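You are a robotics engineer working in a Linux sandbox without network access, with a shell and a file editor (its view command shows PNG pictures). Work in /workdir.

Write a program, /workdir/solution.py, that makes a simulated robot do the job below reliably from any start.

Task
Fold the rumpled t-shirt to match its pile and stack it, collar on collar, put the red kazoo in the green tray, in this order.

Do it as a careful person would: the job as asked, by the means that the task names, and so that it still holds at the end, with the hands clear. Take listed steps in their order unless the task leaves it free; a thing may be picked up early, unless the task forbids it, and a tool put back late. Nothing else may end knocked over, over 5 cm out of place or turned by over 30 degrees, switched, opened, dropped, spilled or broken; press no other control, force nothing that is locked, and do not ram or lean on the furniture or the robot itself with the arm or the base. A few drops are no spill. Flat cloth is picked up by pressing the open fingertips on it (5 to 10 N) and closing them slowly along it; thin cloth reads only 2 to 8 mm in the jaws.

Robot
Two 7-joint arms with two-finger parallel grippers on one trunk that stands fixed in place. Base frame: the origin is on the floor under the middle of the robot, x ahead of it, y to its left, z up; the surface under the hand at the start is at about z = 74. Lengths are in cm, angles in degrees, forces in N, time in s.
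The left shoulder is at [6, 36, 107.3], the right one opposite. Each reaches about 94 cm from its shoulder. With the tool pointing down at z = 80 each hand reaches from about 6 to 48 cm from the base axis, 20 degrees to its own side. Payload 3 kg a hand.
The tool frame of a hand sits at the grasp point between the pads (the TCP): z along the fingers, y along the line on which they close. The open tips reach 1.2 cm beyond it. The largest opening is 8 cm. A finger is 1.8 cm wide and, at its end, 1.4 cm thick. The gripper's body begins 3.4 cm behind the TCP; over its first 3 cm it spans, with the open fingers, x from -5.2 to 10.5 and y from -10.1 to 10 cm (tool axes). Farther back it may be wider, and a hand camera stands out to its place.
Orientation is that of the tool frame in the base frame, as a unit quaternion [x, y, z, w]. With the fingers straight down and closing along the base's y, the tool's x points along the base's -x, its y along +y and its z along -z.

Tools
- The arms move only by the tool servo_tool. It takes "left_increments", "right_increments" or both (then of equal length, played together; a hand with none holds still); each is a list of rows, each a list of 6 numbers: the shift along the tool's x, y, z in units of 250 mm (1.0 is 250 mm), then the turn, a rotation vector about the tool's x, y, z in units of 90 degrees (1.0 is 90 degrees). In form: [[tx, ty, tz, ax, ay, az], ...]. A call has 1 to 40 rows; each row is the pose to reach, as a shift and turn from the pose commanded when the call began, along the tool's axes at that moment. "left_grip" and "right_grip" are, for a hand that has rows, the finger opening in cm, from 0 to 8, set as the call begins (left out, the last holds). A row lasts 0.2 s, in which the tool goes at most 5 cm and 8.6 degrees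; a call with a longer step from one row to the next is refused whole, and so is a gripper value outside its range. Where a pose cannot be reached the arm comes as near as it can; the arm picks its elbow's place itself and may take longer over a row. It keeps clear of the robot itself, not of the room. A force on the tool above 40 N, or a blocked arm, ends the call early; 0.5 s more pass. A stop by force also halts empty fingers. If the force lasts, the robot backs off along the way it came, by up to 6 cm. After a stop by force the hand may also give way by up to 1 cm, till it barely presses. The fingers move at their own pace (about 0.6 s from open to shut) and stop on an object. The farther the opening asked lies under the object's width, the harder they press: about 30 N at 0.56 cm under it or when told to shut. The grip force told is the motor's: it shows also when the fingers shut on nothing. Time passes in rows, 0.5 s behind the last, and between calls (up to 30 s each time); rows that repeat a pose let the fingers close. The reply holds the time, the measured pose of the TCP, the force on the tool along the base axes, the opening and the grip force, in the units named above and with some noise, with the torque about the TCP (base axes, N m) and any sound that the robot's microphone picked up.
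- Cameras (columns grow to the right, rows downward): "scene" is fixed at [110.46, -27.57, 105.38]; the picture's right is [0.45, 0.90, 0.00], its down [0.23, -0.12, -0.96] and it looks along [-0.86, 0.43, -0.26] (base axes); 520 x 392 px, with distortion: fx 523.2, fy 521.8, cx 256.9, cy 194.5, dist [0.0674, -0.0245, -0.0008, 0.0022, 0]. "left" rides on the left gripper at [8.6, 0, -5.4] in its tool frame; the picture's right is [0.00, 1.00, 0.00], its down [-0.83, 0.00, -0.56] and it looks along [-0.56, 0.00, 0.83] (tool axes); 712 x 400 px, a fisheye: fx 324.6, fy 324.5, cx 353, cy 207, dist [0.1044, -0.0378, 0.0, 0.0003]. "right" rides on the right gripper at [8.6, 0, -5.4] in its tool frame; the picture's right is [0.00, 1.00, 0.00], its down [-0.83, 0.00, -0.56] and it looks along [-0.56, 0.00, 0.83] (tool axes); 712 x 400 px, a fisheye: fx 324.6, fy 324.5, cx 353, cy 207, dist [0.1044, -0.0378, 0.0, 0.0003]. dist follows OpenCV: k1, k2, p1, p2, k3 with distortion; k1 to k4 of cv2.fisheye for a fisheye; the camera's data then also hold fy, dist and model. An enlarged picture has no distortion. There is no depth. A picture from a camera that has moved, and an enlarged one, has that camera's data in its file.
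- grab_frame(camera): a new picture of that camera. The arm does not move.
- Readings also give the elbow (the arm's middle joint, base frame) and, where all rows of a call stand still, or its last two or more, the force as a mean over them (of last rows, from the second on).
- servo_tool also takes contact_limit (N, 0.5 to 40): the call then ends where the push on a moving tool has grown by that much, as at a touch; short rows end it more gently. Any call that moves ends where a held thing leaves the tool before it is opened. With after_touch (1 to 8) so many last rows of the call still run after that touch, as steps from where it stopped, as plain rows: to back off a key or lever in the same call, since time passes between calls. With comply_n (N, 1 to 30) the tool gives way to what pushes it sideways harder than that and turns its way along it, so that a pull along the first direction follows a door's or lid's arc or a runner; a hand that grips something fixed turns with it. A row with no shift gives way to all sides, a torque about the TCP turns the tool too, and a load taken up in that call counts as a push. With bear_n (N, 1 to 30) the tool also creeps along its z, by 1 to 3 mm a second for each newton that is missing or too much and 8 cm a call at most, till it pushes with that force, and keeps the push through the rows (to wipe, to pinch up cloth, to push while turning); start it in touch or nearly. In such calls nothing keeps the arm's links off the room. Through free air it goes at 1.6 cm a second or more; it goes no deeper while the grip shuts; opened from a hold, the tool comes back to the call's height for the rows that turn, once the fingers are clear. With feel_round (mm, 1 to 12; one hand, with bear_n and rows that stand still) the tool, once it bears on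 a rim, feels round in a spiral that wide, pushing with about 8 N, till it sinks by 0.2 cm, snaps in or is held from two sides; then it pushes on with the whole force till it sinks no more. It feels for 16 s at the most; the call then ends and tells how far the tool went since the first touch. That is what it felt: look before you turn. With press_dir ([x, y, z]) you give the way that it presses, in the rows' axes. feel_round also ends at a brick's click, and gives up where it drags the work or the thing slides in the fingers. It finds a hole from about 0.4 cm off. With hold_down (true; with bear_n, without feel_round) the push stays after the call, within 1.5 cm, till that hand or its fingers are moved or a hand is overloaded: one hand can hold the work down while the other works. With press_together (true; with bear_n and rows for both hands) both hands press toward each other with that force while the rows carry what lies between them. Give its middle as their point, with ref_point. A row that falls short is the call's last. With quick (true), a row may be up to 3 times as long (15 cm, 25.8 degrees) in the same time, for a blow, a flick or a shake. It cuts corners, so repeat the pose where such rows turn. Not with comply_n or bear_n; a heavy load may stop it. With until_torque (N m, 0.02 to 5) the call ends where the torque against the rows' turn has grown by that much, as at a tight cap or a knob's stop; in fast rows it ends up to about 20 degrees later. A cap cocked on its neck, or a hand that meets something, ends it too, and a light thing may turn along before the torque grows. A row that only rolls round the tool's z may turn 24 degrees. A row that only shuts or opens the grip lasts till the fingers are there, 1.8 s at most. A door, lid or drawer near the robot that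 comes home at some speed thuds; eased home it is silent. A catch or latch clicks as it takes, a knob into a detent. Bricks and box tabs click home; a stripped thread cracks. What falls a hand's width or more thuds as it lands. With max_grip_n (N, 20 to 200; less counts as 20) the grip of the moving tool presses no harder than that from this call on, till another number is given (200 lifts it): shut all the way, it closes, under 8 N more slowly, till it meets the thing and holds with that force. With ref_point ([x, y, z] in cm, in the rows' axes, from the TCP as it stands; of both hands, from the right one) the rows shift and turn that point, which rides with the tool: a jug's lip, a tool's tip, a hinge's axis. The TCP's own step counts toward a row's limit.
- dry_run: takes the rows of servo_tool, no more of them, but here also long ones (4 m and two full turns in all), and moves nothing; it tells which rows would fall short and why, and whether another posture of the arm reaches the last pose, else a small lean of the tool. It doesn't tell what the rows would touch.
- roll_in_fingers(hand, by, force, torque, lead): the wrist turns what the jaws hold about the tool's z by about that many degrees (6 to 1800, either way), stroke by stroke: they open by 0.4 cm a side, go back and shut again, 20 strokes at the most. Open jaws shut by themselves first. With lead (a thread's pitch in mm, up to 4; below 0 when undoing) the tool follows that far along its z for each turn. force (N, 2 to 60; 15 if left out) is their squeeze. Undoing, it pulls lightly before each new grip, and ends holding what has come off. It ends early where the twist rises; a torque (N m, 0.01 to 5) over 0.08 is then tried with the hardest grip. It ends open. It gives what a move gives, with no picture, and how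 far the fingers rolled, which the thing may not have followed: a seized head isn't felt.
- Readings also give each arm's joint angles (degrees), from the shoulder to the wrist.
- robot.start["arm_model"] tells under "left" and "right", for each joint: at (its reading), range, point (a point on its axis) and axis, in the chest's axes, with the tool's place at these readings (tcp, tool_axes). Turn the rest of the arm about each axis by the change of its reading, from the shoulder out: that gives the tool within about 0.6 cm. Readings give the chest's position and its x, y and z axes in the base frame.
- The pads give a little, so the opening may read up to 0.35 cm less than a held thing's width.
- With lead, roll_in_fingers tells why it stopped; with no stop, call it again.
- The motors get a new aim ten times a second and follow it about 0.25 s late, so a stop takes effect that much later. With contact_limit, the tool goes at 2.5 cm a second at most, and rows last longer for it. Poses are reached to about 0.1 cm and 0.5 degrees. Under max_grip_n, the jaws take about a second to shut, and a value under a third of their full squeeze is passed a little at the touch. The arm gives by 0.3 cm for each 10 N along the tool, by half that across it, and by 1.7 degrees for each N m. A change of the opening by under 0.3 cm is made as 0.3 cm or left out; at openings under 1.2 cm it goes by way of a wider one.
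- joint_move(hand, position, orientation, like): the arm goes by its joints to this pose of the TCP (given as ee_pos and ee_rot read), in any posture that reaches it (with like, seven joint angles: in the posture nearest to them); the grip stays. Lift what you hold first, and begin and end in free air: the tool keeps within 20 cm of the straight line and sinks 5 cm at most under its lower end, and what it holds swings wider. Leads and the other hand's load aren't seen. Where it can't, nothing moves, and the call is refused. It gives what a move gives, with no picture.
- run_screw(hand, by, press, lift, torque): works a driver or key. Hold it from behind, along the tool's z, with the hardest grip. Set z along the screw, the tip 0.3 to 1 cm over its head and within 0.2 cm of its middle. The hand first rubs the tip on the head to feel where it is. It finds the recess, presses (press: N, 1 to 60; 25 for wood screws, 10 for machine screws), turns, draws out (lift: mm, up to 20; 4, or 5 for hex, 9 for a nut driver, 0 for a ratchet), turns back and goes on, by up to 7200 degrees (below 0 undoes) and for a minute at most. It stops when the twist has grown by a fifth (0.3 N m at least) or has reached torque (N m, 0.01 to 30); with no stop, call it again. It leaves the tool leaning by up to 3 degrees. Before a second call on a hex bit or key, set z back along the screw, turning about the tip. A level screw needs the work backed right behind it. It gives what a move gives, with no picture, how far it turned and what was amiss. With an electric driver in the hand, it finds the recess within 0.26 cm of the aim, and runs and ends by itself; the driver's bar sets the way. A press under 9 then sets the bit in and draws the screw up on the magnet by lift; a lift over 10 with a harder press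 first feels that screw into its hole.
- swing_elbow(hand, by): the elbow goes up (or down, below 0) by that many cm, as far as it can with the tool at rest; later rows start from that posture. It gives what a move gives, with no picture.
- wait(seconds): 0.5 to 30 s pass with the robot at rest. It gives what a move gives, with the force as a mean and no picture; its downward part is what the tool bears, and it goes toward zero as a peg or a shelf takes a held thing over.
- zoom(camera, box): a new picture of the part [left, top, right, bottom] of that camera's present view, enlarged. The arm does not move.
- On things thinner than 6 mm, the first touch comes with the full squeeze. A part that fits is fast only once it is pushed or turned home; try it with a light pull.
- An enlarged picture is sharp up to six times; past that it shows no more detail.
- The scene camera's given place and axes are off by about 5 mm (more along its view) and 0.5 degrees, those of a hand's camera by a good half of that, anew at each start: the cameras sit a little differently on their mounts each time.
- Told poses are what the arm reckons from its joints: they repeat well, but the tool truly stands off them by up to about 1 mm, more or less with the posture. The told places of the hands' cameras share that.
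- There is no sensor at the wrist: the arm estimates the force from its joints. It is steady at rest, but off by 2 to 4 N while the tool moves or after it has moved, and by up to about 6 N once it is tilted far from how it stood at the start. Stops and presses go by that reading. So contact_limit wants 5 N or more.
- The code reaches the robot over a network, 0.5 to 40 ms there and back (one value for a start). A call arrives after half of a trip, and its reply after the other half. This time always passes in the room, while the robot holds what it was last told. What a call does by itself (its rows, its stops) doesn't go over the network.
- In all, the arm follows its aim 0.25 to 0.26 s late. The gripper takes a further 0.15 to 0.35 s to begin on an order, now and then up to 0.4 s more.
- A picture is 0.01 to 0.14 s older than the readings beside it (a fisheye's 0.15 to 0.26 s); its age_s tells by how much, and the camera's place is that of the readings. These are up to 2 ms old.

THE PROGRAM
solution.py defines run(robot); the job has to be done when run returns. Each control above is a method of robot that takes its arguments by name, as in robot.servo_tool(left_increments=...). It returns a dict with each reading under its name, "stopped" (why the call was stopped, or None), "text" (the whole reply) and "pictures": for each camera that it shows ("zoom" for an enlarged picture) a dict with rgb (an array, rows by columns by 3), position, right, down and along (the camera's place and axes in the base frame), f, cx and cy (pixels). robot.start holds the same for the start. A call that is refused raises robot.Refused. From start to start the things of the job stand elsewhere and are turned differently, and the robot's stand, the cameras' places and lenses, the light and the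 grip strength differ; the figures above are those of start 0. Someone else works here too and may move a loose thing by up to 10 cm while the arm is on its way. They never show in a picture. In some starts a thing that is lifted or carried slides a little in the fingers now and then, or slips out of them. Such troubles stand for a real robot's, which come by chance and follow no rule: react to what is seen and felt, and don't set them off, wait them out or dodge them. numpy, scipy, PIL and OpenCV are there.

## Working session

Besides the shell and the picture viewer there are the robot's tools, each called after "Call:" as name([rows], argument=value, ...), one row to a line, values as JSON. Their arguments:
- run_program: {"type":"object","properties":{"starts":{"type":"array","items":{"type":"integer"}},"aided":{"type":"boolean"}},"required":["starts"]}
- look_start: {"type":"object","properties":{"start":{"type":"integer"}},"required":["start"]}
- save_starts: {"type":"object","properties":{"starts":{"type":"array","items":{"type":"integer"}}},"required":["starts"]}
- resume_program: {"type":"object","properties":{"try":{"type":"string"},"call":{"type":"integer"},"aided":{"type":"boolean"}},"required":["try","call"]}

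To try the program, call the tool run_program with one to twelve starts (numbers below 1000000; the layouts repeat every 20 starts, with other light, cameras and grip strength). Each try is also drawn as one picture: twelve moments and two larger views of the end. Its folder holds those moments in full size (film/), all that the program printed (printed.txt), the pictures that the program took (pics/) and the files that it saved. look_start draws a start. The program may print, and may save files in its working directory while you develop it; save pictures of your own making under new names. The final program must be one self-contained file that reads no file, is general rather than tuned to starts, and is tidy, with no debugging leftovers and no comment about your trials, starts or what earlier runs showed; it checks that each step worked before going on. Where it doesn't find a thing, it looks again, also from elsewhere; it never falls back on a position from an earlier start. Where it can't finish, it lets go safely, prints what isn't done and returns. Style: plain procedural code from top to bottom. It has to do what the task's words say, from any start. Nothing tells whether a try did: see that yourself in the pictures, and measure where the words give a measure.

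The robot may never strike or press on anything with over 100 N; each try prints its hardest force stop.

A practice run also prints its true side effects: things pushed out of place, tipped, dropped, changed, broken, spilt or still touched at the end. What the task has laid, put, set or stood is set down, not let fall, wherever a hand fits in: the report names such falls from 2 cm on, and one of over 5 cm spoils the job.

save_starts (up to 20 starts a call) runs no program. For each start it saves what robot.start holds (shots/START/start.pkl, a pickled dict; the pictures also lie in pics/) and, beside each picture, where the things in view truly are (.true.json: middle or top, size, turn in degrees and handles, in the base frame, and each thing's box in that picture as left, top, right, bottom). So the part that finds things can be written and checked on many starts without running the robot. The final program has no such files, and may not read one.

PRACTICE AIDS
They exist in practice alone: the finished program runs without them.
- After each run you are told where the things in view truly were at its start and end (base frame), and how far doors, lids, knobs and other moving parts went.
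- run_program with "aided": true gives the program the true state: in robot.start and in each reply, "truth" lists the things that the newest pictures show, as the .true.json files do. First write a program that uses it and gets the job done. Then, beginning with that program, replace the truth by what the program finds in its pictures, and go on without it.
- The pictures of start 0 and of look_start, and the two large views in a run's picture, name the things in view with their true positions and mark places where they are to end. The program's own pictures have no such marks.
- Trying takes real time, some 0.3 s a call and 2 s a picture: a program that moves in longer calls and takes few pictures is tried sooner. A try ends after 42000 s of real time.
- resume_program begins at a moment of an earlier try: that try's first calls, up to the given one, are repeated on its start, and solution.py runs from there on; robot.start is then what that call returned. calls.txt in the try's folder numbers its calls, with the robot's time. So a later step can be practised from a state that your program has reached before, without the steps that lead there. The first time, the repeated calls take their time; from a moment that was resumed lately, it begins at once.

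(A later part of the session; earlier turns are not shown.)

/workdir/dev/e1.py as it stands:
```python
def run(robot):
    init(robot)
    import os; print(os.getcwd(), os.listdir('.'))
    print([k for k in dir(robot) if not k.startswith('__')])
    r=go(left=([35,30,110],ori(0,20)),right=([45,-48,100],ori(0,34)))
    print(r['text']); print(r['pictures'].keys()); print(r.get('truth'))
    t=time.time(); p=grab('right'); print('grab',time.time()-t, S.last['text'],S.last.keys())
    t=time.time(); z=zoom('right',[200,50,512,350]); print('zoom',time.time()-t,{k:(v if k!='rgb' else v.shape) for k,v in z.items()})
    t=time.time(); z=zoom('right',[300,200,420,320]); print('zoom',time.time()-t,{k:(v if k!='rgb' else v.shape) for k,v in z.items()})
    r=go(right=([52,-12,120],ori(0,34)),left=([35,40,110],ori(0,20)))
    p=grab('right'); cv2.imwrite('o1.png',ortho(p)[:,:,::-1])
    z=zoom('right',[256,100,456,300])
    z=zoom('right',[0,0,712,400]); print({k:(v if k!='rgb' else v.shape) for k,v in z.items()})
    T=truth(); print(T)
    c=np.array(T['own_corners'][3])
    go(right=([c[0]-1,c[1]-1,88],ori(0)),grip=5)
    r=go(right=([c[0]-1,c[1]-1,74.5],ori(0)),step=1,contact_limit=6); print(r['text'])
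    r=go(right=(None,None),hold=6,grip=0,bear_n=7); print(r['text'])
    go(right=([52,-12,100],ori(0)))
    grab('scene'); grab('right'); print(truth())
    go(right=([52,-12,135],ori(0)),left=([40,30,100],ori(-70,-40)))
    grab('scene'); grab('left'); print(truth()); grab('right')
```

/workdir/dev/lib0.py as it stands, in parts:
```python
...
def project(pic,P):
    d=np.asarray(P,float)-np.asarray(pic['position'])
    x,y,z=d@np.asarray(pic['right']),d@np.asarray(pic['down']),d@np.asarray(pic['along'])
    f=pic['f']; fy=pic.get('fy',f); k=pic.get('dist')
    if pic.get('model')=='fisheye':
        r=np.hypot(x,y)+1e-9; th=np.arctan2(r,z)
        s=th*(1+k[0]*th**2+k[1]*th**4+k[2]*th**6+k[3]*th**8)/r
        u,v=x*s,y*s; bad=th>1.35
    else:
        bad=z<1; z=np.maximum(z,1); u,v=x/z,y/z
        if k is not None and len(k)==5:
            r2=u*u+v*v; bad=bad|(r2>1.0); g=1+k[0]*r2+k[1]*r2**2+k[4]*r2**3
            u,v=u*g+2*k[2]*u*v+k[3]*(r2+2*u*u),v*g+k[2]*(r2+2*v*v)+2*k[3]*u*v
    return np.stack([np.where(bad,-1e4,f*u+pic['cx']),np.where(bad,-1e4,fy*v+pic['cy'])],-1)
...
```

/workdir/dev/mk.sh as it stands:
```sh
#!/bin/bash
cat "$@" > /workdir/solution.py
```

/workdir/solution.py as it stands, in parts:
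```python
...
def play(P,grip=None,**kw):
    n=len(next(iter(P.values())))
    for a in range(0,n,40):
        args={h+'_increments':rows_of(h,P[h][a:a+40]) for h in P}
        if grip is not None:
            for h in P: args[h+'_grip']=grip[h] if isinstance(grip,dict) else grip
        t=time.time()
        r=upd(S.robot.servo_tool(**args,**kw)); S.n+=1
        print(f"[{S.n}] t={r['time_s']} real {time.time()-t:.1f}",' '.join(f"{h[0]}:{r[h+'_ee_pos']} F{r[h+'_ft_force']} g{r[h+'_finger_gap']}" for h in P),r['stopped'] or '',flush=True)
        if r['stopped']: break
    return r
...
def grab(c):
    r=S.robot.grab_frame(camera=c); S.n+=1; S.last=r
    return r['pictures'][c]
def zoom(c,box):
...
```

Call:
run_program(starts=[1,2,3,8], aided=true)

```text
start 1: the program ran to its end; ended at 2 s after 3 calls; force stops 0; side effects: none; picture: runs/004_start1/film.png
truly, at the start (base frame, cm): orange t-shirt middle [52.5, -18.2, 76.7], its own corners (two of the hem, then the upper outer ends) [[51.8, -19.0, 74.1], [57.2, -16.9, 74.1], [61.0, -15.5, 74.2], [43.8, -21.3, 74.1]], the middle of its top edge [62.8, -20.9, 74.3], 24% lying open; red kazoo middle [51.0, 24.7, 75.3], turned -112.0 degrees; green tray top [37.0, 21.3, 74.5], turned -69.0 degrees; blue kazoo middle [59.9, 18.5, 75.3], turned -98.0 degrees; green tray middle [37.0, 21.3, 75.2], turned -69.0 degrees
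truly, at the end (base frame, cm): orange t-shirt middle [52.5, -18.2, 76.7], its own corners (two of the hem, then the upper outer ends) [[51.8, -19.0, 74.1], [57.2, -16.9, 74.1], [61.0, -15.5, 74.2], [43.8, -21.3, 74.1]], the middle of its top edge [62.8, -20.9, 74.3], 24% lying open; red kazoo middle [51.0, 24.7, 75.3], turned -112.0 degrees; green tray top [37.0, 21.3, 74.5], turned -69.0 degrees; green tray middle [37.0, 21.3, 75.2], turned -69.0 degrees; blue kazoo middle [59.9, 18.5, 75.3], turned -98.0 degrees
T0 49421.16201210022
[1] t=1.6 real 4.4 l:[45.03, 29.98, 109.93] F[1.2, -1.7, 0.6] g8.0 r:[54.51, -18.23, 104.93] F[-0.3, 1.3, 0.5] g8.0 
T1 49432.43853735924

start 2: the program ran to its end; ended at 2 s after 3 calls; force stops 0; side effects: none; picture: runs/004_start2/film.png
truly, at the start (base frame, cm): orange t-shirt middle [64.8, -31.0, 76.7], its own corners (two of the hem, then the upper outer ends) [[64.9, -30.0, 74.1], [61.8, -34.9, 74.1], [59.5, -38.2, 74.2], [70.0, -23.4, 74.1]], the middle of its top edge [54.9, -34.9, 74.3], 24% lying open; red kazoo middle [59.6, 5.9, 75.3], turned 67.0 degrees; green tray top [45.9, 5.9, 74.5], turned -84.0 degrees; blue kazoo middle [68.5, 4.3, 75.3], turned -120.0 degrees; green tray middle [45.9, 5.9, 75.2], turned -84.0 degrees; folded orange t-shirt middle [56.7, -72.4, 77.9], turned -105.0 degrees; folded orange t-shirt middle [57.2, -73.1, 75.8], turned -107.0 degrees; shirt board middle [57.3, -72.9, 74.4], turned -106.0 degrees
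truly, at the end (base frame, cm): orange t-shirt middle [64.8, -31.0, 76.7], its own corners (two of the hem, then the upper outer ends) [[64.9, -30.0, 74.1], [61.8, -34.9, 74.1], [59.5, -38.2, 74.2], [70.0, -23.4, 74.1]], the middle of its top edge [54.9, -34.9, 74.3], 24% lying open; red kazoo middle [59.6, 5.9, 75.3], turned 67.0 degrees; green tray top [45.9, 5.9, 74.5], turned -84.0 degrees; green tray middle [45.9, 5.9, 75.2], turned -84.0 degrees
T0 49422.07534646988
[1] t=1.8 real 5.9 l:[44.98, 30.04, 110.02] F[0.0, 0.5, 0.3] g7.99 r:[66.79, -31.03, 105.02] F[0.3, -0.2, -1.5] g7.99 
T1 49434.19112324715

start 3: the program ran to its end; ended at 2 s after 3 calls; force stops 0; side effects: none; picture: runs/004_start3/film.png
truly, at the start (base frame, cm): orange t-shirt middle [60.0, -7.9, 76.8], its own corners (two of the hem, then the upper outer ends) [[66.3, -9.8, 74.2], [63.5, -1.1, 74.2], [60.5, 1.7, 74.1], [64.3, -16.2, 74.1]], the middle of its top edge [50.1, -5.7, 74.2], 20% lying open; red kazoo middle [57.5, 30.3, 75.3], turned -99.0 degrees; green tray top [43.8, 30.3, 74.5], turned -85.0 degrees; green tray middle [43.8, 30.3, 75.2], turned -85.0 degrees; blue kazoo middle [64.6, 28.7, 75.3], turned -100.0 degrees; folded orange t-shirt middle [56.6, -37.3, 77.9], turned -86.0 degrees; folded orange t-shirt middle [57.2, -37.8, 75.8], turned -89.0 degrees; shirt board middle [57.3, -37.6, 74.4], turned -88.0 degrees
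truly, at the end (base frame, cm): orange t-shirt middle [60.0, -7.9, 76.8], its own corners (two of the hem, then the upper outer ends) [[66.3, -9.8, 74.2], [63.5, -1.1, 74.2], [60.5, 1.7, 74.1], [64.3, -16.2, 74.1]], the middle of its top edge [50.1, -5.7, 74.2], 20% lying open; red kazoo middle [57.5, 30.3, 75.3], turned -99.0 degrees; green tray top [43.8, 30.3, 74.5], turned -85.0 degrees; green tray middle [43.8, 30.3, 75.2], turned -85.0 degrees; blue kazoo middle [64.6, 28.7, 75.3], turned -100.0 degrees; folded orange t-shirt middle [56.6, -37.3, 77.9], turned -86.0 degrees; folded orange t-shirt middle [57.2, -37.8, 75.8], turned -89.0 degrees; shirt board middle [57.3, -37.6, 74.4], turned -88.0 degrees
T0 49421.96517133713
[1] t=2.3 real 7.3 l:[45.0, 29.96, 110.03] F[0.6, 0.4, -0.3] g8.0 r:[61.94, -7.85, 105.17] F[-1.4, 0.4, -0.3] g8.0 
T1 49435.36579465866

start 8: the program ran to its end; ended at 2 s after 3 calls; force stops 0; side effects: none; picture: runs/004_start8/film.png
truly, at the start (base frame, cm): orange t-shirt middle [53.6, -14.1, 76.7], its own corners (two of the hem, then the upper outer ends) [[53.8, -15.2, 74.1], [55.5, -9.6, 74.1], [56.8, -5.8, 74.2], [50.7, -22.9, 74.1]], the middle of its top edge [62.2, -7.7, 74.3], 25% lying open; red kazoo middle [50.8, 24.4, 75.3], turned -91.0 degrees; green tray top [40.1, 20.9, 74.5], turned -105.0 degrees; blue kazoo middle [58.1, 25.7, 75.3], turned -94.0 degrees; green tray middle [40.1, 20.9, 75.2], turned -105.0 degrees; folded orange t-shirt middle [47.4, -45.1, 77.9], turned -113.0 degrees; folded orange t-shirt middle [47.7, -45.8, 75.8], turned -115.0 degrees; shirt board middle [47.9, -45.7, 74.4], turned -114.0 degrees
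truly, at the end (base frame, cm): orange t-shirt middle [53.6, -14.1, 76.7], its own corners (two of the hem, then the upper outer ends) [[53.8, -15.2, 74.1], [55.5, -9.6, 74.1], [56.8, -5.8, 74.2], [50.7, -22.9, 74.1]], the middle of its top edge [62.2, -7.7, 74.3], 25% lying open; red kazoo middle [50.8, 24.4, 75.3], turned -91.0 degrees; green tray top [40.1, 20.9, 74.5], turned -105.0 degrees; green tray middle [40.1, 20.9, 75.2], turned -105.0 degrees; blue kazoo middle [58.1, 25.7, 75.3], turned -94.0 degrees; folded orange t-shirt middle [47.4, -45.1, 77.9], turned -113.0 degrees; folded orange t-shirt middle [47.7, -45.8, 75.8], turned -115.0 degrees; shirt board middle [47.9, -45.7, 74.4], turned -114.0 degrees
T0 49415.730723142624
[1] t=1.7 real 5.6 l:[45.0, 30.02, 110.0] F[1.6, 0.9, -1.6] g8.01 r:[55.57, -14.06, 105.01] F[-0.5, -0.9, -1.5] g8.01 
T1 49426.375313043594
```

```bash
cd /workdir; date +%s | awk '{print $1%100000}'; tail -n 5 runs/00[4-7]*/printed.txt; ps aux | head -30
```

```text
49452
==> runs/004_start1/printed.txt <==
T0 49421.16201210022
[1] t=1.6 real 4.4 l:[45.03, 29.98, 109.93] F[1.2, -1.7, 0.6] g8.0 r:[54.51, -18.23, 104.93] F[-0.3, 1.3, 0.5] g8.0 
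T1 49432.43853735924

==> runs/004_start2/printed.txt <==
T0 49422.07534646988
[1] t=1.8 real 5.9 l:[44.98, 30.04, 110.02] F[0.0, 0.5, 0.3] g7.99 r:[66.79, -31.03, 105.02] F[0.3, -0.2, -1.5] g7.99 
T1 49434.19112324715

==> runs/004_start3/printed.txt <==
T0 49421.96517133713
[1] t=2.3 real 7.3 l:[45.0, 29.96, 110.03] F[0.6, 0.4, -0.3] g8.0 r:[61.94, -7.85, 105.17] F[-1.4, 0.4, -0.3] g8.0 
T1 49435.36579465866

==> runs/004_start8/printed.txt <==
T0 49415.730723142624
[1] t=1.7 real 5.6 l:[45.0, 30.02, 110.0] F[1.6, 0.9, -1.6] g8.01 r:[55.57, -14.06, 105.01] F[-0.5, -0.9, -1.5] g8.01 
T1 49426.375313043594
USER       PID %CPU %MEM    VSZ   RSS TTY      STAT START   TIME COMMAND
root         1  0.3  0.3  67896 13272 ?        S<Ll 08:29   0:10 /process_api --firecracker-init --addr 0.0.0.0:2024 --max-ws-buffer-size 32768 --block-local-connections --log-vsock-port 5002 --control-vsock-port 5001 --listen-vsock-port 2024 --tcp-readiness-only --auth-required
root         2  0.0  0.0      0     0 ?        S    08:29   0:00 [kthreadd]
root         3  0.0  0.0      0     0 ?        S    08:29   0:00 [pool_workqueue_release]
root         4  0.0  0.0      0     0 ?        I<   08:29   0:00 [kworker/R-rcu_gp]
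root         5  0.0  0.0      0     0 ?        I<   08:29   0:00 [kworker/R-sync_wq]
root         6  0.0  0.0      0     0 ?        I<   08:29   0:00 [kworker/R-kvfree_rcu_reclaim]
root         7  0.0  0.0      0     0 ?        I<   08:29   0:00 [kworker/R-slub_flushwq]
root         8  0.0  0.0      0     0 ?        I<   08:29   0:00 [kworker/R-netns]
root         9  0.0  0.0      0     0 ?        I    08:29   0:00 [kworker/0:0-events_power_efficient]
root        10  0.0  0.0      0     0 ?        I<   08:29   0:00 [kworker/0:0H-kblockd]
root        12  0.0  0.0      0     0 ?        I    08:29   0:00 [kworker/u8:0-ext4-rsv-conversion]
root        13  0.0  0.0      0     0 ?        I<   08:29   0:00 [kworker/R-mm_percpu_wq]
root        14  0.0  0.0      0     0 ?        S    08:29   0:00 [ksoftirqd/0]
root        15  0.0  0.0      0     0 ?        I    08:29   0:00 [rcu_preempt]
root        16  0.0  0.0      0     0 ?        S    08:29   0:00 [rcu_exp_par_gp_kthread_worker/0]
root        17  0.0  0.0      0     0 ?        S    08:29   0:00 [rcu_exp_gp_kthread_worker]
root        18  0.0  0.0      0     0 ?        S    08:29   0:00 [migration/0]
root        19  0.0  0.0      0     0 ?        I<   08:29   0:00 [kworker/R-vmap_drain]
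root        20  0.0  0.0      0     0 ?        I<   08:29   0:00 [kworker/R-vmap_drain_helpers]
root        21  0.0  0.0      0     0 ?        S    08:29   0:00 [cpuhp/0]
root        22  0.0  0.0      0     0 ?        S    08:29   0:00 [cpuhp/1]
root        23  0.0  0.0      0     0 ?        S    08:29   0:00 [migration/1]
root        24  0.0  0.0      0     0 ?        S    08:29   0:00 [ksoftirqd/1]
root        26  0.0  0.0      0     0 ?        I<   08:29   0:00 [kworker/1:0H-kblockd]
root        27  0.0  0.0      0     0 ?        S    08:29   0:00 [kdevtmpfs]
root        28  0.0  0.0      0     0 ?        I<   08:29   0:00 [kworker/R-inet_frag_wq]
root        29  0.0  0.0      0     0 ?        I    08:29   0:00 [rcu_tasks_kthread]
root        30  0.0  0.0      0     0 ?        I    08:29   0:00 [rcu_tasks_rude_kthread]
root        31  0.0  0.0      0     0 ?        I<   08:29   0:00 [kworker/R-cgroup_pidlist_destroy]
```

```bash
cd /workdir && python3 - <<'E'
import pickle,numpy as np,cv2
exec(open('dev/lib0.py').read())
ims=[]
for i in (1,3):
    z,T=pickle.load(open(f'runs/004_start{i}/z.pkl','rb'))
    im=np.clip(z['rgb'][:,:,::-1]*1.5,0,255).astype(np.uint8).copy()
    for n,p in zip('H1 H2 S1 S2 N'.split(),T['own_corners']+[T['neck']]):
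        u,v=project(z,p).astype(int); cv2.circle(im,(u,v),4,(255,255,0),1); cv2.putText(im,n,(u+5,v),0,0.5,(255,255,0),1)
    ims.append(im); print(z['f'],z['position'])
cv2.imwrite('dev/t.png',np.hstack(ims))
E
```

```text
774.7 [ 50.39 -18.08 114.33]
774.0 [ 57.86  -7.9  114.53]
```

View /workdir/dev/t.png

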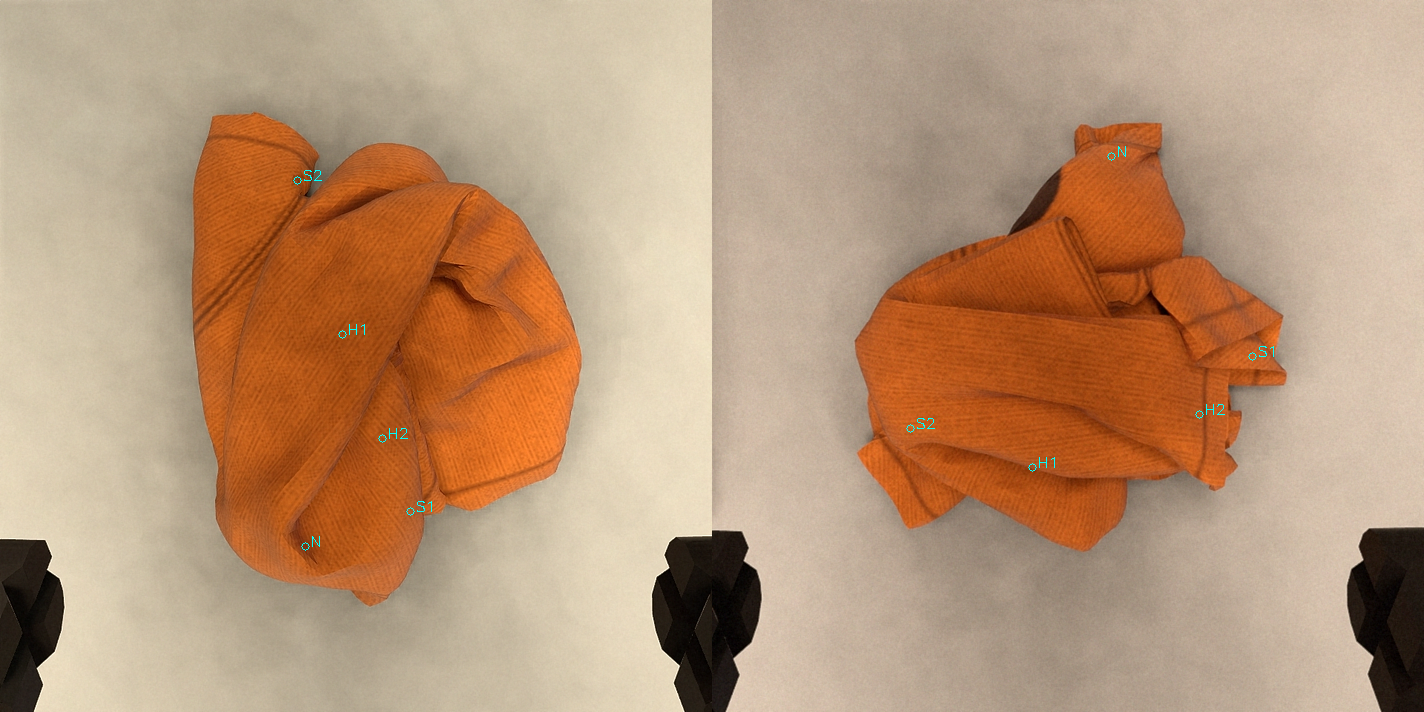

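```bash
cd /workdir && cat > dev/lib1.py <<'E'
import time, pickle, os
import numpy as np, cv2
from scipy.spatial.transform import Rotation as Rot
cv2.setNumThreads(1)
TZ=74.0
class S: pass
R0=Rot.from_quat([0,1,0,0])
SH={'left':np.array([6,36,107.3]),'right':np.array([6,-36,107.3])}
def init(robot):
    S.robot=robot; S.r=robot.start; S.last=robot.start; S.n=0; S.cmd={}; S.st={}; S.k=0
    S.id=int(os.getcwd().split('start')[-1].split('_')[0])
    for h in SH:
        S.cmd[h]=pose(h); S.st[h]=np.r_[S.cmd[h][0],0,0]
def pose(h):
    return np.array(S.r[h+'_ee_pos'],float), Rot.from_quat(S.r[h+'_ee_rot'])
def ori(yaw=0,pitch=0):
    return Rot.from_euler('ZY',[yaw,pitch],degrees=True)*R0
def wrist_dist(h,p,z):
    d=p-20.7*z-SH[h]; a=d@z
    return np.hypot(a,np.sqrt(max(d@d-a*a,0))-8.8)
def full(h,s):
    p=s[:3]; R=ori(s[3],s[4]); z=R.apply([0,0,1])
    if wrist_dist(h,p,z)>68:
        u=p-SH[h]; ax=np.array([u[1],-u[0],0]); ax/=np.linalg.norm(ax)
        ts=np.radians(np.arange(0,70,2.0)); Z=Rot.from_rotvec(ts[:,None]*ax).apply(z)
        w=np.array([wrist_dist(h,p,q) for q in Z]); k=np.argmin(w)
        t=np.interp(-68,-w[:k+1],ts[:k+1])
        R=Rot.from_rotvec(t*ax)*R
    return p,R
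def go(grip=None,step=4.8,hold=0,wait=0,left=None,right=None,**kw):
    """way points [x,y,z,yaw,pitch,(step)]"""
    W={h:[np.array(w,float) for w in (v if isinstance(v[0],(list,tuple,np.ndarray)) else [v])] for h,v in (('left',left),('right',right)) if v is not None}
    P={h:[S.cmd[h]]*wait for h in W}; cur={h:S.st[h] for h in W}; prev={h:S.cmd[h] for h in W}
    big=step>5 or any(len(w)>5 and w[5]>5 for h in W for w in W[h])
    for k in range(max(len(v) for v in W.values())):
        tg={h:W[h][min(k,len(W[h])-1)] for h in W}
        st=min(t[5] if len(t)>5 else step for t in tg.values()); amax=20 if st>5 else 8.3
        tg={h:t[:5] for h,t in tg.items()}
        n=max(1,int(np.ceil(max(np.linalg.norm(tg[h][:3]-cur[h][:3])/st for h in W))))
        for _ in range(40):
            seg={h:[full(h,cur[h]+(tg[h]-cur[h])*i/n) for i in range(1,n+1)] for h in W}
            worst=max(np.degrees((a[1].inv()*b[1]).magnitude()) for h in W for a,b in zip([prev[h]]+seg[h],seg[h]))
            if worst<=amax: break
            n+=1
        for h in W: P[h]+=seg[h]; prev[h]=seg[h][-1]
        cur=tg
    for h in W: P[h]+=[P[h][-1]]*hold
    if big: kw['quick']=True
    n=len(P[next(iter(P))])
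    for a in range(0,n,40):
        args={}
        for h in P:
            p0,R=S.cmd[h]; Ri=R.inv()
            args[h+'_increments']=[[float(v) for v in np.r_[Ri.apply(p-p0)/25,(Ri*Q).as_rotvec(degrees=True)/90]] for p,Q in P[h][a:a+40]]
            g=grip.get(h) if isinstance(grip,dict) else grip
            if g is not None: args[h+'_grip']=g
        t=time.time()
        r=S.robot.servo_tool(**args,**kw); S.r=r; S.n+=1
        out=[]
        for h in P:
            c=P[h][a:a+40][-1]; m=pose(h); e=m[0]-c[0]; ea=np.degrees((c[1].inv()*m[1]).magnitude())
            out.append(f"{h[0]}:{np.round(m[0],1).tolist()} e{np.round(e,2).tolist()},{ea:.1f} F{r[h+'_ft_force']} g{r[h+'_finger_gap']}/{r[h+'_finger_force']}")
            S.st[h]=cur[h].copy()
            if r['stopped'] or np.linalg.norm(e)>1.5 or ea>4:
                S.cmd[h]=m; S.st[h][:3]=m[0]
                if ea>4:
                    x=m[1].apply([0,1,0]); z=m[1].apply([0,0,1]); yaw=np.degrees(np.arctan2(-x[0],x[1]))
                    S.st[h][3]=yaw; S.st[h][4]=-np.degrees(np.arcsin(z[:2]@unit(yaw)))
            else: S.cmd[h]=c
        print(f"[{S.n}] t={r['time_s']} n{min(40,n-a)} real {time.time()-t:.0f}",' '.join(out),(r['stopped'] or '')[:130],[l for l in r['text'].split('\n') if ':' not in l or l.startswith('sound')] or '',flush=True)
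        if r['stopped']: break
    return r
def unit(a): return np.array([np.cos(np.radians(a)),np.sin(np.radians(a))])
def ang(v): return np.degrees(np.arctan2(v[1],v[0]))
def wrap(a,m=180): return (a+m/2)%m-m/2
def keep(pic,tag):
    S.k+=1
    pickle.dump((pic,truth(),{h:S.st[h].copy() for h in SH}),open(f'p{S.k:02d}_{tag}.pkl','wb'))
def grab(c,tag=''):
    r=S.robot.grab_frame(camera=c); S.n+=1; S.last=r
    keep(r['pictures'][c],c[0]+tag)
    return r['pictures'][c]
def zoom(c,box,tag=''):
    r=S.robot.zoom(camera=c,box=[int(b) for b in box]); S.n+=1; S.last=r
    keep(r['pictures']['zoom'],'z'+tag)
    return r['pictures']['zoom']
def truth(name='orange t-shirt'):
    for x in S.last.get('truth') or []:
        if x['name']==name and 'centre' in x: return x
def tell(tag):
    T=truth()
    if T: print('  TRUTH',tag,'H',T['own_corners'][:2],'S',T['own_corners'][2:],'N',T['neck'],'open',T['lies_open'],'top',T['top_z'],flush=True)
def project(pic,P):
    d=np.asarray(P,float)-np.asarray(pic['position'])
    x,y,z=d@np.asarray(pic['right']),d@np.asarray(pic['down']),d@np.asarray(pic['along'])
    f=pic['f']; fy=pic.get('fy',f); k=pic.get('dist')
    if pic.get('model')=='fisheye':
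        r=np.hypot(x,y)+1e-9; th=np.arctan2(r,z); t2=th*th
        s=th*(1+t2*(k[0]+t2*(k[1]+t2*(k[2]+t2*k[3]))))/r
        u,v=x*s,y*s; bad=th>1.2
    else:
        bad=z<1; z=np.maximum(z,1); u,v=x/z,y/z
        if k is not None and len(k)==5:
            r2=u*u+v*v; bad=bad|(r2>1.0); g=1+k[0]*r2+k[1]*r2**2+k[4]*r2**3
            u,v=u*g+2*k[2]*u*v+k[3]*(r2+2*u*u),v*g+k[2]*(r2+2*v*v)+2*k[3]*u*v
    return np.stack([np.where(bad,-1e4,f*u+pic['cx']),np.where(bad,-1e4,fy*v+pic['cy'])],-1)
X0,Y0,RES=15,-100,0.25
GX,GY=np.meshgrid(np.arange(X0,105,RES),np.arange(Y0,60,RES),indexing='ij')
def ortho(pic,z=TZ+0.4):
    uv=project(pic,np.stack([GX,GY,np.full_like(GX,z)],-1)).astype(np.float32)
    return cv2.remap(pic['rgb'],uv[...,0],uv[...,1],cv2.INTER_LINEAR)
def px(p): return (int(round((p[1]-Y0)/RES)),int(round((p[0]-X0)/RES)))
def balance(pic):
    a=pic['rgb'][::4,::4].reshape(-1,3).astype(float); mx=a.max(1); mn=a.min(1)
    g=a[(mn>0.62*mx)&(mx>45)]
    return np.median(g,0)
def orange(im,w):
    a=cv2.GaussianBlur(im,(0,0),0.7).astype(np.float32)/w.astype(np.float32); r=a[...,0]+1e-3
    return (a[...,1]/r<0.68)&(a[...,1]/r>0.3)&(a[...,2]/r<0.42)&(a[...,2]<0.75*a[...,1])&(r>0.2)
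def blob(m,near):
    m=cv2.morphologyEx(m.astype(np.uint8),cv2.MORPH_OPEN,np.ones((3,3)))
    m=cv2.morphologyEx(m,cv2.MORPH_CLOSE,np.ones((5,5)))
    n,lab,st,ce=cv2.connectedComponentsWithStats(m)
    c=np.array(px(near)); k=1+np.argmax([st[i,4]/(1+(np.linalg.norm(ce[i]-c)*RES/12)**2) for i in range(1,n)])
    cs,_=cv2.findContours((lab==k).astype(np.uint8),cv2.RETR_EXTERNAL,cv2.CHAIN_APPROX_NONE)
    o=np.zeros_like(m); cv2.drawContours(o,cs,-1,1,-1)
    return o>0
E
cat > dev/e3.py <<'E'
def shirt(pic,near):
    im=ortho(pic); m=blob(orange(im,balance(pic))&S.free,near)
    return im,m,np.c_[GX[m],GY[m]]
def tip_of(P,d,inset=1.8):
    s=P@d; e=P[np.argmax(s)]
    near=P[np.linalg.norm(P-e,axis=1)<4.0]; u=near.mean(0)-e; u/=np.linalg.norm(u)
    return e+u*inset,u
def mark(im,m,pts,tag):
    im=np.clip(im[:,:,::-1]*1.4,0,255).astype(np.uint8).copy()
    cs,_=cv2.findContours(m.astype(np.uint8),cv2.RETR_EXTERNAL,cv2.CHAIN_APPROX_NONE); cv2.drawContours(im,cs,-1,(0,255,0),1)
    for p,u in pts: cv2.circle(im,px(p),3,(255,0,0),-1); cv2.line(im,px(p),px(p+4*u),(255,0,0),1)
    T=truth()
    if T:
        for n,p in zip('H1 H2 S1 S2 N'.split(),T['own_corners']+[T['neck']]):
            cv2.circle(im,px(p),2,(255,255,0),-1); cv2.putText(im,n,px(p),0,0.4,(255,255,0),1)
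    cv2.imwrite(f'm_{tag}.png',im)
def descend(pts,w):
    y={h:wrap(ang(u)) for h,(p,u) in pts.items()}
    r=go(grip=w,**{h:[[*p,83,y[h],0,9],[*p,78.5,y[h],0,4],[*p,76.3,y[h],0,2],[*p,75.3,y[h],0,0.6]] for h,(p,u) in pts.items()},hold=1)
    z={h:75.3 if r['stopped'] else 75.3-np.clip((7-r[h+'_ft_force'][2])*0.03,-0.5,0.3) for h in pts}
    if r['stopped']: z={h:min(S.st[h][2],77) for h in pts}
    kw={'max_grip_n':60} if S.slow else {}
    go(grip=0,**{h:[*S.st[h][:2],z[h],y[h],0] for h in pts},hold=6 if S.slow else 3,**kw)
def hang(h,xy,z,other):
    s=S.st[h]; o='left' if h=='right' else 'right'
    go(**{h:[[s[0],s[1],s[2]+6,s[3],0,3],[(s[0]+xy[0])/2,(s[1]+xy[1])/2,105,s[3]/2,0,8],[*xy,z-6,0,0,8],[*xy,z,0,0,3]],o:[S.st[o],(S.st[o]+other)/2,other]})
    if S.shake:
        go(**{h:[[*xy,z-10,0,0,14],[*xy,z-10,0,0,14],[*xy,z,0,0,14],[*xy,z,0,0,14]]*2})
def run(robot):
    init(robot)
    c=np.array(truth()['centre'])[:2]; i=S.id
    S.shake=i in (0,1,2,3,4,6,8,11); S.slow=i in (1,3,5,7); w=4 if i%4<2 else 5.5
    print('variant shake',S.shake,'slow',S.slow,'w',w)
    go(right=[c[0],c[1],120,0,30],left=[38,38,108,0,0],step=8)
    p=grab('right','survey'); tell('start')
    B=truth('folded orange t-shirt'); free=np.ones(GX.shape,np.uint8)
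    yp=B['centre'][1]+14; yk=min(truth(n)['centre'][1]-k for n,k in (('green tray',8),('red kazoo',5.5),('blue kazoo',5.5)))
    yc=(yp+yk)/2; xc=truth('green tray')['centre'][0]+15
    cv2.circle(free,px(B['centre']),int(17/RES),0,-1); S.free=(free>0)&(GX>xc-26)&(GY>yc-55)
    print('centre',xc,yc,yk-yp)
    im,m,P=shirt(p,c); c=P.mean(0)
    go(right=[c[0]+4,c[1],108,0,34],step=8)
    p=grab('right','heap'); im,m,P=shirt(p,c); c=P.mean(0)
    e=P[np.argmax(np.linalg.norm(P-c,axis=1))]; t=tip_of(P,(e-c)/np.linalg.norm(e-c)); mark(im,m,[t],'1')
    descend({'right':t},w)
    eye=np.array([xc-16,yc+46,103,-68,-45])
    hang('right',[xc+10,yc+6],134,eye)
    grab('left','hang1'); tell('hang1')
    a=np.array([xc+10,yc+6]); d=np.array([-0.85,-0.53]); b=a+d*31
    go(right=[[*(a-d*5),124,0,0],[*b,92,0,0],[*b,78,0,0]])
    go(grip=6,wait=2,right=[[*b,88,0,0,6],[xc+2,yc,116,0,30,9]],hold=1)
    p=grab('right','lay1'); tell('lay1'); im,m,P=shirt(p,[xc,yc])
    t=tip_of(P,-d); mark(im,m,[t],'2')
    descend({'right':t},w)
    hang('right',[xc,yc+10],138,eye+[0,4,0,0,0])
    grab('left','hang2'); tell('hang2')
    go(right=[[xc,yc+10,130,0,0],[xc,yc-22,98,0,0]],left=[[xc-10,yc+40,105,-40,-10],[xc,yc+16,108,0,20]],hold=1)
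    p=grab('left','lay2'); tell('lay2'); im,m,P=shirt(p,[xc,yc]); grab('scene','lay2')
    t=tip_of(P,np.array([0,1.])); mark(im,m,[t],'3')
    descend({'left':t},w)
    s=S.st['left']; x=xc-8
    go(left=[[s[0],s[1],s[2]+6,s[3],0,3],[x,yc+19,116,-90,0,7]],right=[S.st['right'],[x,yc-19,116,90,0]])
    go(left=[x,yc+33,116,-90,0],right=[x,yc-33,116,90,0],step=0.5,contact_limit=5)
    half=(S.st['left'][1]-S.st['right'][1])/2; print('stretched',2*half); half-=1.5
    if S.shake:
        go(**{h:[[x,yc+k*half,z,-90*k,0,14] for z in (116,126,126,116,116,126,126,116,116)] for h,k in (('left',1),('right',-1))})
    grab('scene','diag'); grab('left','diag'); grab('right','diag'); tell('diag')
    h2=min(half,23)
    go(**{h:[[xc-17,yc+k*half,108,-90*k,0],[xc+13,yc+k*half,84,-90*k,0],[xc+18,yc+k*h2,77.5,-90*k,0]] for h,k in (('left',1),('right',-1))})
    go(grip=6,wait=2,right=[[xc+18,yc-h2-2,90,90,0,6],[xc+2,yc,122,0,30,9]],left=[[xc+18,yc+h2+2,90,-90,0,6],[xc-5,yc+42,108,0,0,9]],hold=1)
    p=grab('right','lay3'); tell('lay3'); im,m,P=shirt(p,[xc,yc]); u,v=project(p,[*P.mean(0),74]); zoom('right',np.clip([u-190,v-190,u+190,v+190],0,[712,400,712,400]),'lay3')
    ta=tip_of(P,np.array([-1.,0])); side=1 if ta[0][1]<yc else -1
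    tb=tip_of(P,np.array([0.4,side*0.9])); mark(im,m,[ta,tb],'4')
    pts={'left':tb,'right':ta} if side==1 else {'left':ta,'right':tb}
    descend(pts,w)
    D=np.linalg.norm(ta[0]-tb[0]); half=min(D/2,19)
    x=xc+8
    go(**{h:[[*S.st[h][:2],82,S.st[h][3],0,3],[x,yc+k*half,124,-90*k,0,7]] for h,k in (('left',1),('right',-1))})
    go(left=[x,yc+31,124,-90,0],right=[x,yc-31,124,90,0],step=0.5,contact_limit=5)
    half=(S.st['left'][1]-S.st['right'][1])/2; print('stretched',2*half,D); half-=1.2
    if S.shake:
        go(**{h:[[x,yc+k*half,z,-90*k,0,14] for z in (124,132,132,122,122,132,132,122,122)] for h,k in (('left',1),('right',-1))})
    grab('scene','pair'); grab('left','pair'); grab('right','pair'); tell('pair')
    go(**{h:[[xc+22,yc+k*half,118,-90*k,0],[xc-17,yc+k*half,82,-90*k,0],[xc-21,yc+k*min(half,23),77,-90*k,0]] for h,k in (('left',1),('right',-1))})
    go(grip=6,wait=2,right=[[*S.st['right'][:2],90,90,0,6],[xc+2,yc,122,0,30,9]],left=[[*S.st['left'][:2],90,-90,0,6],[xc-5,yc+42,108,0,0,9]],hold=1)
    p=grab('right','lay4'); tell('lay4'); im,m,P=shirt(p,[xc,yc]); mark(im,m,[],'5'); u,v=project(p,[*P.mean(0),74]); zoom('right',np.clip([u-190,v-190,u+190,v+190],0,[712,400,712,400]),'lay4')
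    grab('scene','end')
E
dev/mk.sh dev/lib1.py dev/e3.py
cat > dev/mock0.py <<'E'
"""Kinematic mock: checks row limits and timing; pictures are a painted blob."""
import sys,os,pickle,json,numpy as np,cv2
from scipy.spatial.transform import Rotation as Rot
n=int(sys.argv[1]); os.makedirs(f'/tmp/mock_start{n}',exist_ok=True); os.chdir(f'/tmp/mock_start{n}')
G={}; exec(open('/workdir/solution.py').read(),G)
class R:
    class Refused(Exception): pass
    def __init__(s):
        s.start=pickle.load(open(f'/workdir/shots/{n}/start.pkl','rb')); s.t=0
        s.T=[t for c in ('scene','left','right') for t in json.load(open(f'/workdir/shots/{n}/pics/000_{c}.true.json'))['things']]
        s.start['truth']=s.T
        s.p={h:(np.array(s.start[h+'_ee_pos']),Rot.from_quat(s.start[h+'_ee_rot'])) for h in ('left','right')}
    def rep(s):
        r=dict(stopped=None,text='a:b',time_s=round(s.t,1),truth=s.T,pictures={})
        for h,(p,Q) in s.p.items(): r.update({h+'_ee_pos':p.tolist(),h+'_ee_rot':Q.as_quat().tolist(),h+'_ft_force':[0,0,0],h+'_finger_gap':0.3,h+'_finger_force':1})
        return r
    def servo_tool(s,**k):
        for h in s.p:
            rows=k.get(h+'_increments')
            if rows is None: continue
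            p0,Q0=s.p[h]; a=s.p[h]; m=3 if k.get('quick') else 1; assert len(rows)<=40
            for r in rows:
                b=(p0+Q0.apply(np.array(r[:3])*25),Q0*Rot.from_rotvec(np.array(r[3:])*90,degrees=True))
                assert np.linalg.norm(b[0]-a[0])<=5*m and np.degrees((a[1].inv()*b[1]).magnitude())<=8.6*m,(a,b)
                w=G['wrist_dist'](h,b[0],b[1].apply([0,0,1]))
                if w>70: print('   FAR',h,b[0].round(),round(w))
                a=b
            s.p[h]=a; N=len(rows)
        s.t+=N*0.2+0.5
        return s.rep()
    def grab_frame(s,camera):
        pic=dict(s.start['pictures'][camera])
        if camera!='scene':
            p,Q=s.p[camera]; pic.update(position=p+Q.apply([8.6,0,-5.4]),right=Q.apply([0,1,0]),down=Q.apply([-.829,0,-.559]),along=Q.apply([-.559,0,.829]))
        im=np.full_like(pic['rgb'],120); c=np.array(s.T[0]['centre'] if 'own_corners' in s.T[0] else [54,-12,74]); c[2]=74
        cv2.fillPoly(im,[G['project'](pic,c+np.array([[12,14,0],[10,-9,0],[-14,-6,0],[-4,8,0]])).astype(np.int32)],(150,68,22))
        pic['rgb']=im; r=s.rep(); r['pictures']={camera:pic}; return r
    def zoom(s,camera,box):
        r=s.grab_frame(camera); r['pictures']['zoom']=r['pictures'][camera]; return r
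G['run'](R())
E
time python3 dev/mock0.py 0 | grep -v TRUTH | cut -c1-150; for i in 1 2 3 4 5 6 7 8 9 10 11; do python3 dev/mock0.py $i 2>&1 | grep -E "FAR|Error|centre" | head -5; done
```

```text
variant shake True slow False w 4
[1] t=1.1 n3 real 0 l:[38.0, 38.0, 108.0] e[-0.0, 0.0, 0.0],0.0 F[0, 0, 0] g0.3/1 r:[54.5, -11.5, 120.0] e[0.0, 0.0, 0.0],0.0 F[0, 0, 0] g0.3/1  
centre 51.9 -10.850000000000001 48.7
[3] t=2.0 n2 real 0 r:[60.0, -10.6, 108.0] e[0.0, 0.0, 0.0],0.0 F[0, 0, 0] g0.3/1  
[5] t=4.7 n11 real 0 r:[42.6, -16.7, 75.3] e[-0.0, 0.0, 0.0],0.0 F[0, 0, 0] g0.3/1  
[6] t=6.0 n4 real 0 r:[42.6, -16.7, 75.1] e[-0.0, 0.0, 0.0],0.0 F[0, 0, 0] g0.3/1  
[7] t=9.7 n16 real 0 l:[35.9, 35.2, 103.0] e[-0.0, 0.0, 0.0],0.0 F[0, 0, 0] g0.3/1 r:[61.9, -4.8, 134.0] e[0.0, 0.0, 0.0],0.0 F[0, 0, 0] g0.3/1  
[8] t=11.8 n8 real 0 r:[61.9, -4.8, 134.0] e[0.0, 0.0, 0.0],0.0 F[0, 0, 0] g0.3/1  
[10] t=15.7 n17 real 0 r:[35.5, -21.3, 78.0] e[-0.0, 0.0, -0.0],0.0 F[0, 0, 0] g0.3/1  
[11] t=18.0 n9 real 0 r:[53.9, -10.8, 116.0] e[-0.0, 0.0, -0.0],0.0 F[0, 0, 0] g0.3/1  
[13] t=20.9 n12 real 0 r:[65.1, 0.6, 75.3] e[-0.0, 0.0, -0.0],0.0 F[0, 0, 0] g0.3/1  
[14] t=22.2 n4 real 0 r:[65.1, 0.6, 75.1] e[-0.0, 0.0, -0.0],0.0 F[0, 0, 0] g0.3/1  
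[15] t=25.9 n16 real 0 l:[35.9, 39.2, 103.0] e[-0.0, 0.0, 0.0],0.0 F[0, 0, 0] g0.3/1 r:[51.9, -0.9, 138.0] e[-0.0, -0.0, -0.0],0.0 F[0, 0, 0] g0.3/1  
[16] t=28.0 n8 real 0 r:[51.9, -0.9, 138.0] e[-0.0, -0.0, -0.0],0.0 F[0, 0, 0] g0.3/1  
[18] t=31.9 n17 real 0 l:[51.9, 5.1, 108.0] e[-0.0, 0.0, 0.0],0.0 F[0, 0, 0] g0.3/1 r:[51.9, -32.9, 98.0] e[-0.0, -0.0, -0.0],0.0 F[0, 0, 0] g0.3/1  
[21] t=34.6 n11 real 0 l:[64.3, 0.4, 75.3] e[0.0, 0.0, -0.0],0.0 F[0, 0, 0] g0.3/1  
[22] t=35.9 n4 real 0 l:[64.3, 0.4, 75.1] e[0.0, 0.0, -0.0],0.0 F[0, 0, 0] g0.3/1  
[23] t=40.6 n21 real 0 l:[43.9, 8.1, 116.0] e[-0.0, 0.0, -0.0],0.0 F[0, 0, 0] g0.3/1 r:[43.9, -29.9, 116.0] e[-0.0, -0.0, -0.0],0.0 F[0, 0, 0] g0.3/1 
[24] t=46.7 n28 real 0 l:[43.9, 22.2, 116.0] e[-0.0, 0.0, -0.0],0.0 F[0, 0, 0] g0.3/1 r:[43.9, -43.9, 116.0] e[-0.0, -0.0, -0.0],0.0 F[0, 0, 0] g0.3/1
stretched 66.0
[25] t=49.0 n9 real 0 l:[43.9, 20.7, 116.0] e[-0.0, 0.0, -0.0],0.0 F[0, 0, 0] g0.3/1 r:[43.9, -42.4, 116.0] e[-0.0, -0.0, -0.0],0.0 F[0, 0, 0] g0.3/1 
[29] t=52.5 n15 real 0 l:[69.9, 12.2, 77.5] e[0.0, 0.0, 0.0],0.0 F[0, 0, 0] g0.3/1 r:[69.9, -33.9, 77.5] e[-0.0, -0.0, -0.0],0.0 F[0, 0, 0] g0.3/1  
[30] t=55.2 n11 real 0 l:[46.9, 31.2, 108.0] e[-0.0, 0.0, 0.0],0.0 F[0, 0, 0] g0.3/1 r:[53.9, -10.9, 122.0] e[-0.0, -0.0, -0.0],0.0 F[0, 0, 0] g0.3/1 
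[33] t=58.1 n12 real 0 l:[65.1, 0.6, 75.3] e[0.0, 0.0, 0.0],0.0 F[0, 0, 0] g0.3/1 r:[42.6, -16.7, 75.3] e[-0.0, -0.0, -0.0],0.0 F[0, 0, 0] g0.3/1  
[34] t=59.4 n4 real 0 l:[65.1, 0.6, 75.1] e[0.0, 0.0, 0.0],0.0 F[0, 0, 0] g0.3/1 r:[42.6, -16.7, 75.1] e[-0.0, -0.0, -0.0],0.0 F[0, 0, 0] g0.3/1  
[35] t=61.9 n10 real 0 l:[59.9, 3.3, 124.0] e[0.0, 0.0, 0.0],0.0 F[0, 0, 0] g0.3/1 r:[59.9, -25.0, 124.0] e[-0.0, -0.0, -0.0],0.0 F[0, 0, 0] g0.3/1  
[36] t=69.2 n34 real 0 l:[59.9, 20.2, 124.0] e[0.0, 0.0, 0.0],0.0 F[0, 0, 0] g0.3/1 r:[59.9, -41.9, 124.0] e[-0.0, -0.0, -0.0],0.0 F[0, 0, 0] g0.3/1  
stretched 62.0 28.372740655080907
[37] t=71.5 n9 real 0 l:[59.9, 19.0, 122.0] e[0.0, 0.0, 0.0],0.0 F[0, 0, 0] g0.3/1 r:[59.9, -40.7, 122.0] e[-0.0, -0.0, -0.0],0.0 F[0, 0, 0] g0.3/1  
[41] t=75.6 n18 real 0 l:[30.9, 12.2, 77.0] e[0.0, 0.0, 0.0],0.0 F[0, 0, 0] g0.3/1 r:[30.9, -33.9, 77.0] e[-0.0, -0.0, -0.0],0.0 F[0, 0, 0] g0.3/1  
[42] t=78.5 n12 real 0 l:[46.9, 31.2, 108.0] e[0.0, 0.0, 0.0],0.0 F[0, 0, 0] g0.3/1 r:[53.9, -10.9, 122.0] e[-0.0, -0.0, -0.0],0.0 F[0, 0, 0] g0.3/1  
TypeError: 'NoneType' object is not subscriptable
centre 60.9 -30.250000000000004 56.300000000000004
   FAR left [ 75. -19.  78.] 70
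   FAR left [ 75. -19.  77.] 70
   FAR left [ 75. -19.  76.] 71
   FAR left [ 75. -19.  76.] 71
centre 58.8 -0.4999999999999982 45.599999999999994
centre 50.1 -11.349999999999998 46.9
centre 51.5 -13.3 50.800000000000004
centre 55.5 -3.3999999999999986 41.0
centre 55.0 -14.25 42.7
centre 55.1 -9.100000000000001 44.0
centre 47.0 -3.700000000000001 37.0
centre 56.0 -11.35 48.3
centre 54.6 -9.599999999999998 48.4
real	0m2.283s
user	0m1.752s
sys	0m0.469s
```

```bash
cd /workdir && python3 - <<'E'
s=open('dev/lib1.py').read()
s=s.replace("st=min(t[5] if len(t)>5 else step for t in tg.values());","st=min([t[5] for t in tg.values() if len(t)>5] or [step]);")
open('dev/lib1.py','w').write(s)
s=open('dev/e3.py').read()
s=s.replace("o:[S.st[o],(S.st[o]+other)/2,other]","o:[S.st[o],S.st[o]*0.35+other*0.65,other]")
s=s.replace("go(left=[x,yc+33,116,-90,0],right=[x,yc-33,116,90,0],step=0.5,contact_limit=5)","go(left=[x,yc+33,116,-90,0],right=[x,yc-33,116,90,0],step=1,contact_limit=5)")
s=s.replace("go(left=[x,yc+31,124,-90,0],right=[x,yc-31,124,90,0],step=0.5,contact_limit=5)","go(left=[x,yc+31,124,-90,0],right=[x,yc-31,124,90,0],step=1,contact_limit=5)")
open('dev/e3.py','w').write(s)
E
dev/mk.sh dev/lib1.py dev/e3.py; for i in 0 2 3 9; do python3 dev/mock0.py $i 2>&1 | grep -E "Error|^\[42" | cut -c1-100; done
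```

```text
[42] t=68.5 n12 real 0 l:[46.9, 31.2, 108.0] e[0.0, 0.0, 0.0],0.0 F[0, 0, 0] g0.3/1 r:[53.9, -10.9, 
[42] t=76.3 n12 real 0 l:[55.9, 11.8, 108.0] e[-0.0, 0.0, 0.0],0.0 F[0, 0, 0] g0.3/1 r:[62.9, -30.3,
[42] t=73.1 n13 real 0 l:[53.8, 41.5, 108.0] e[-0.0, -0.0, 0.0],0.0 F[0, 0, 0] g0.3/1 r:[60.8, -0.5,
```

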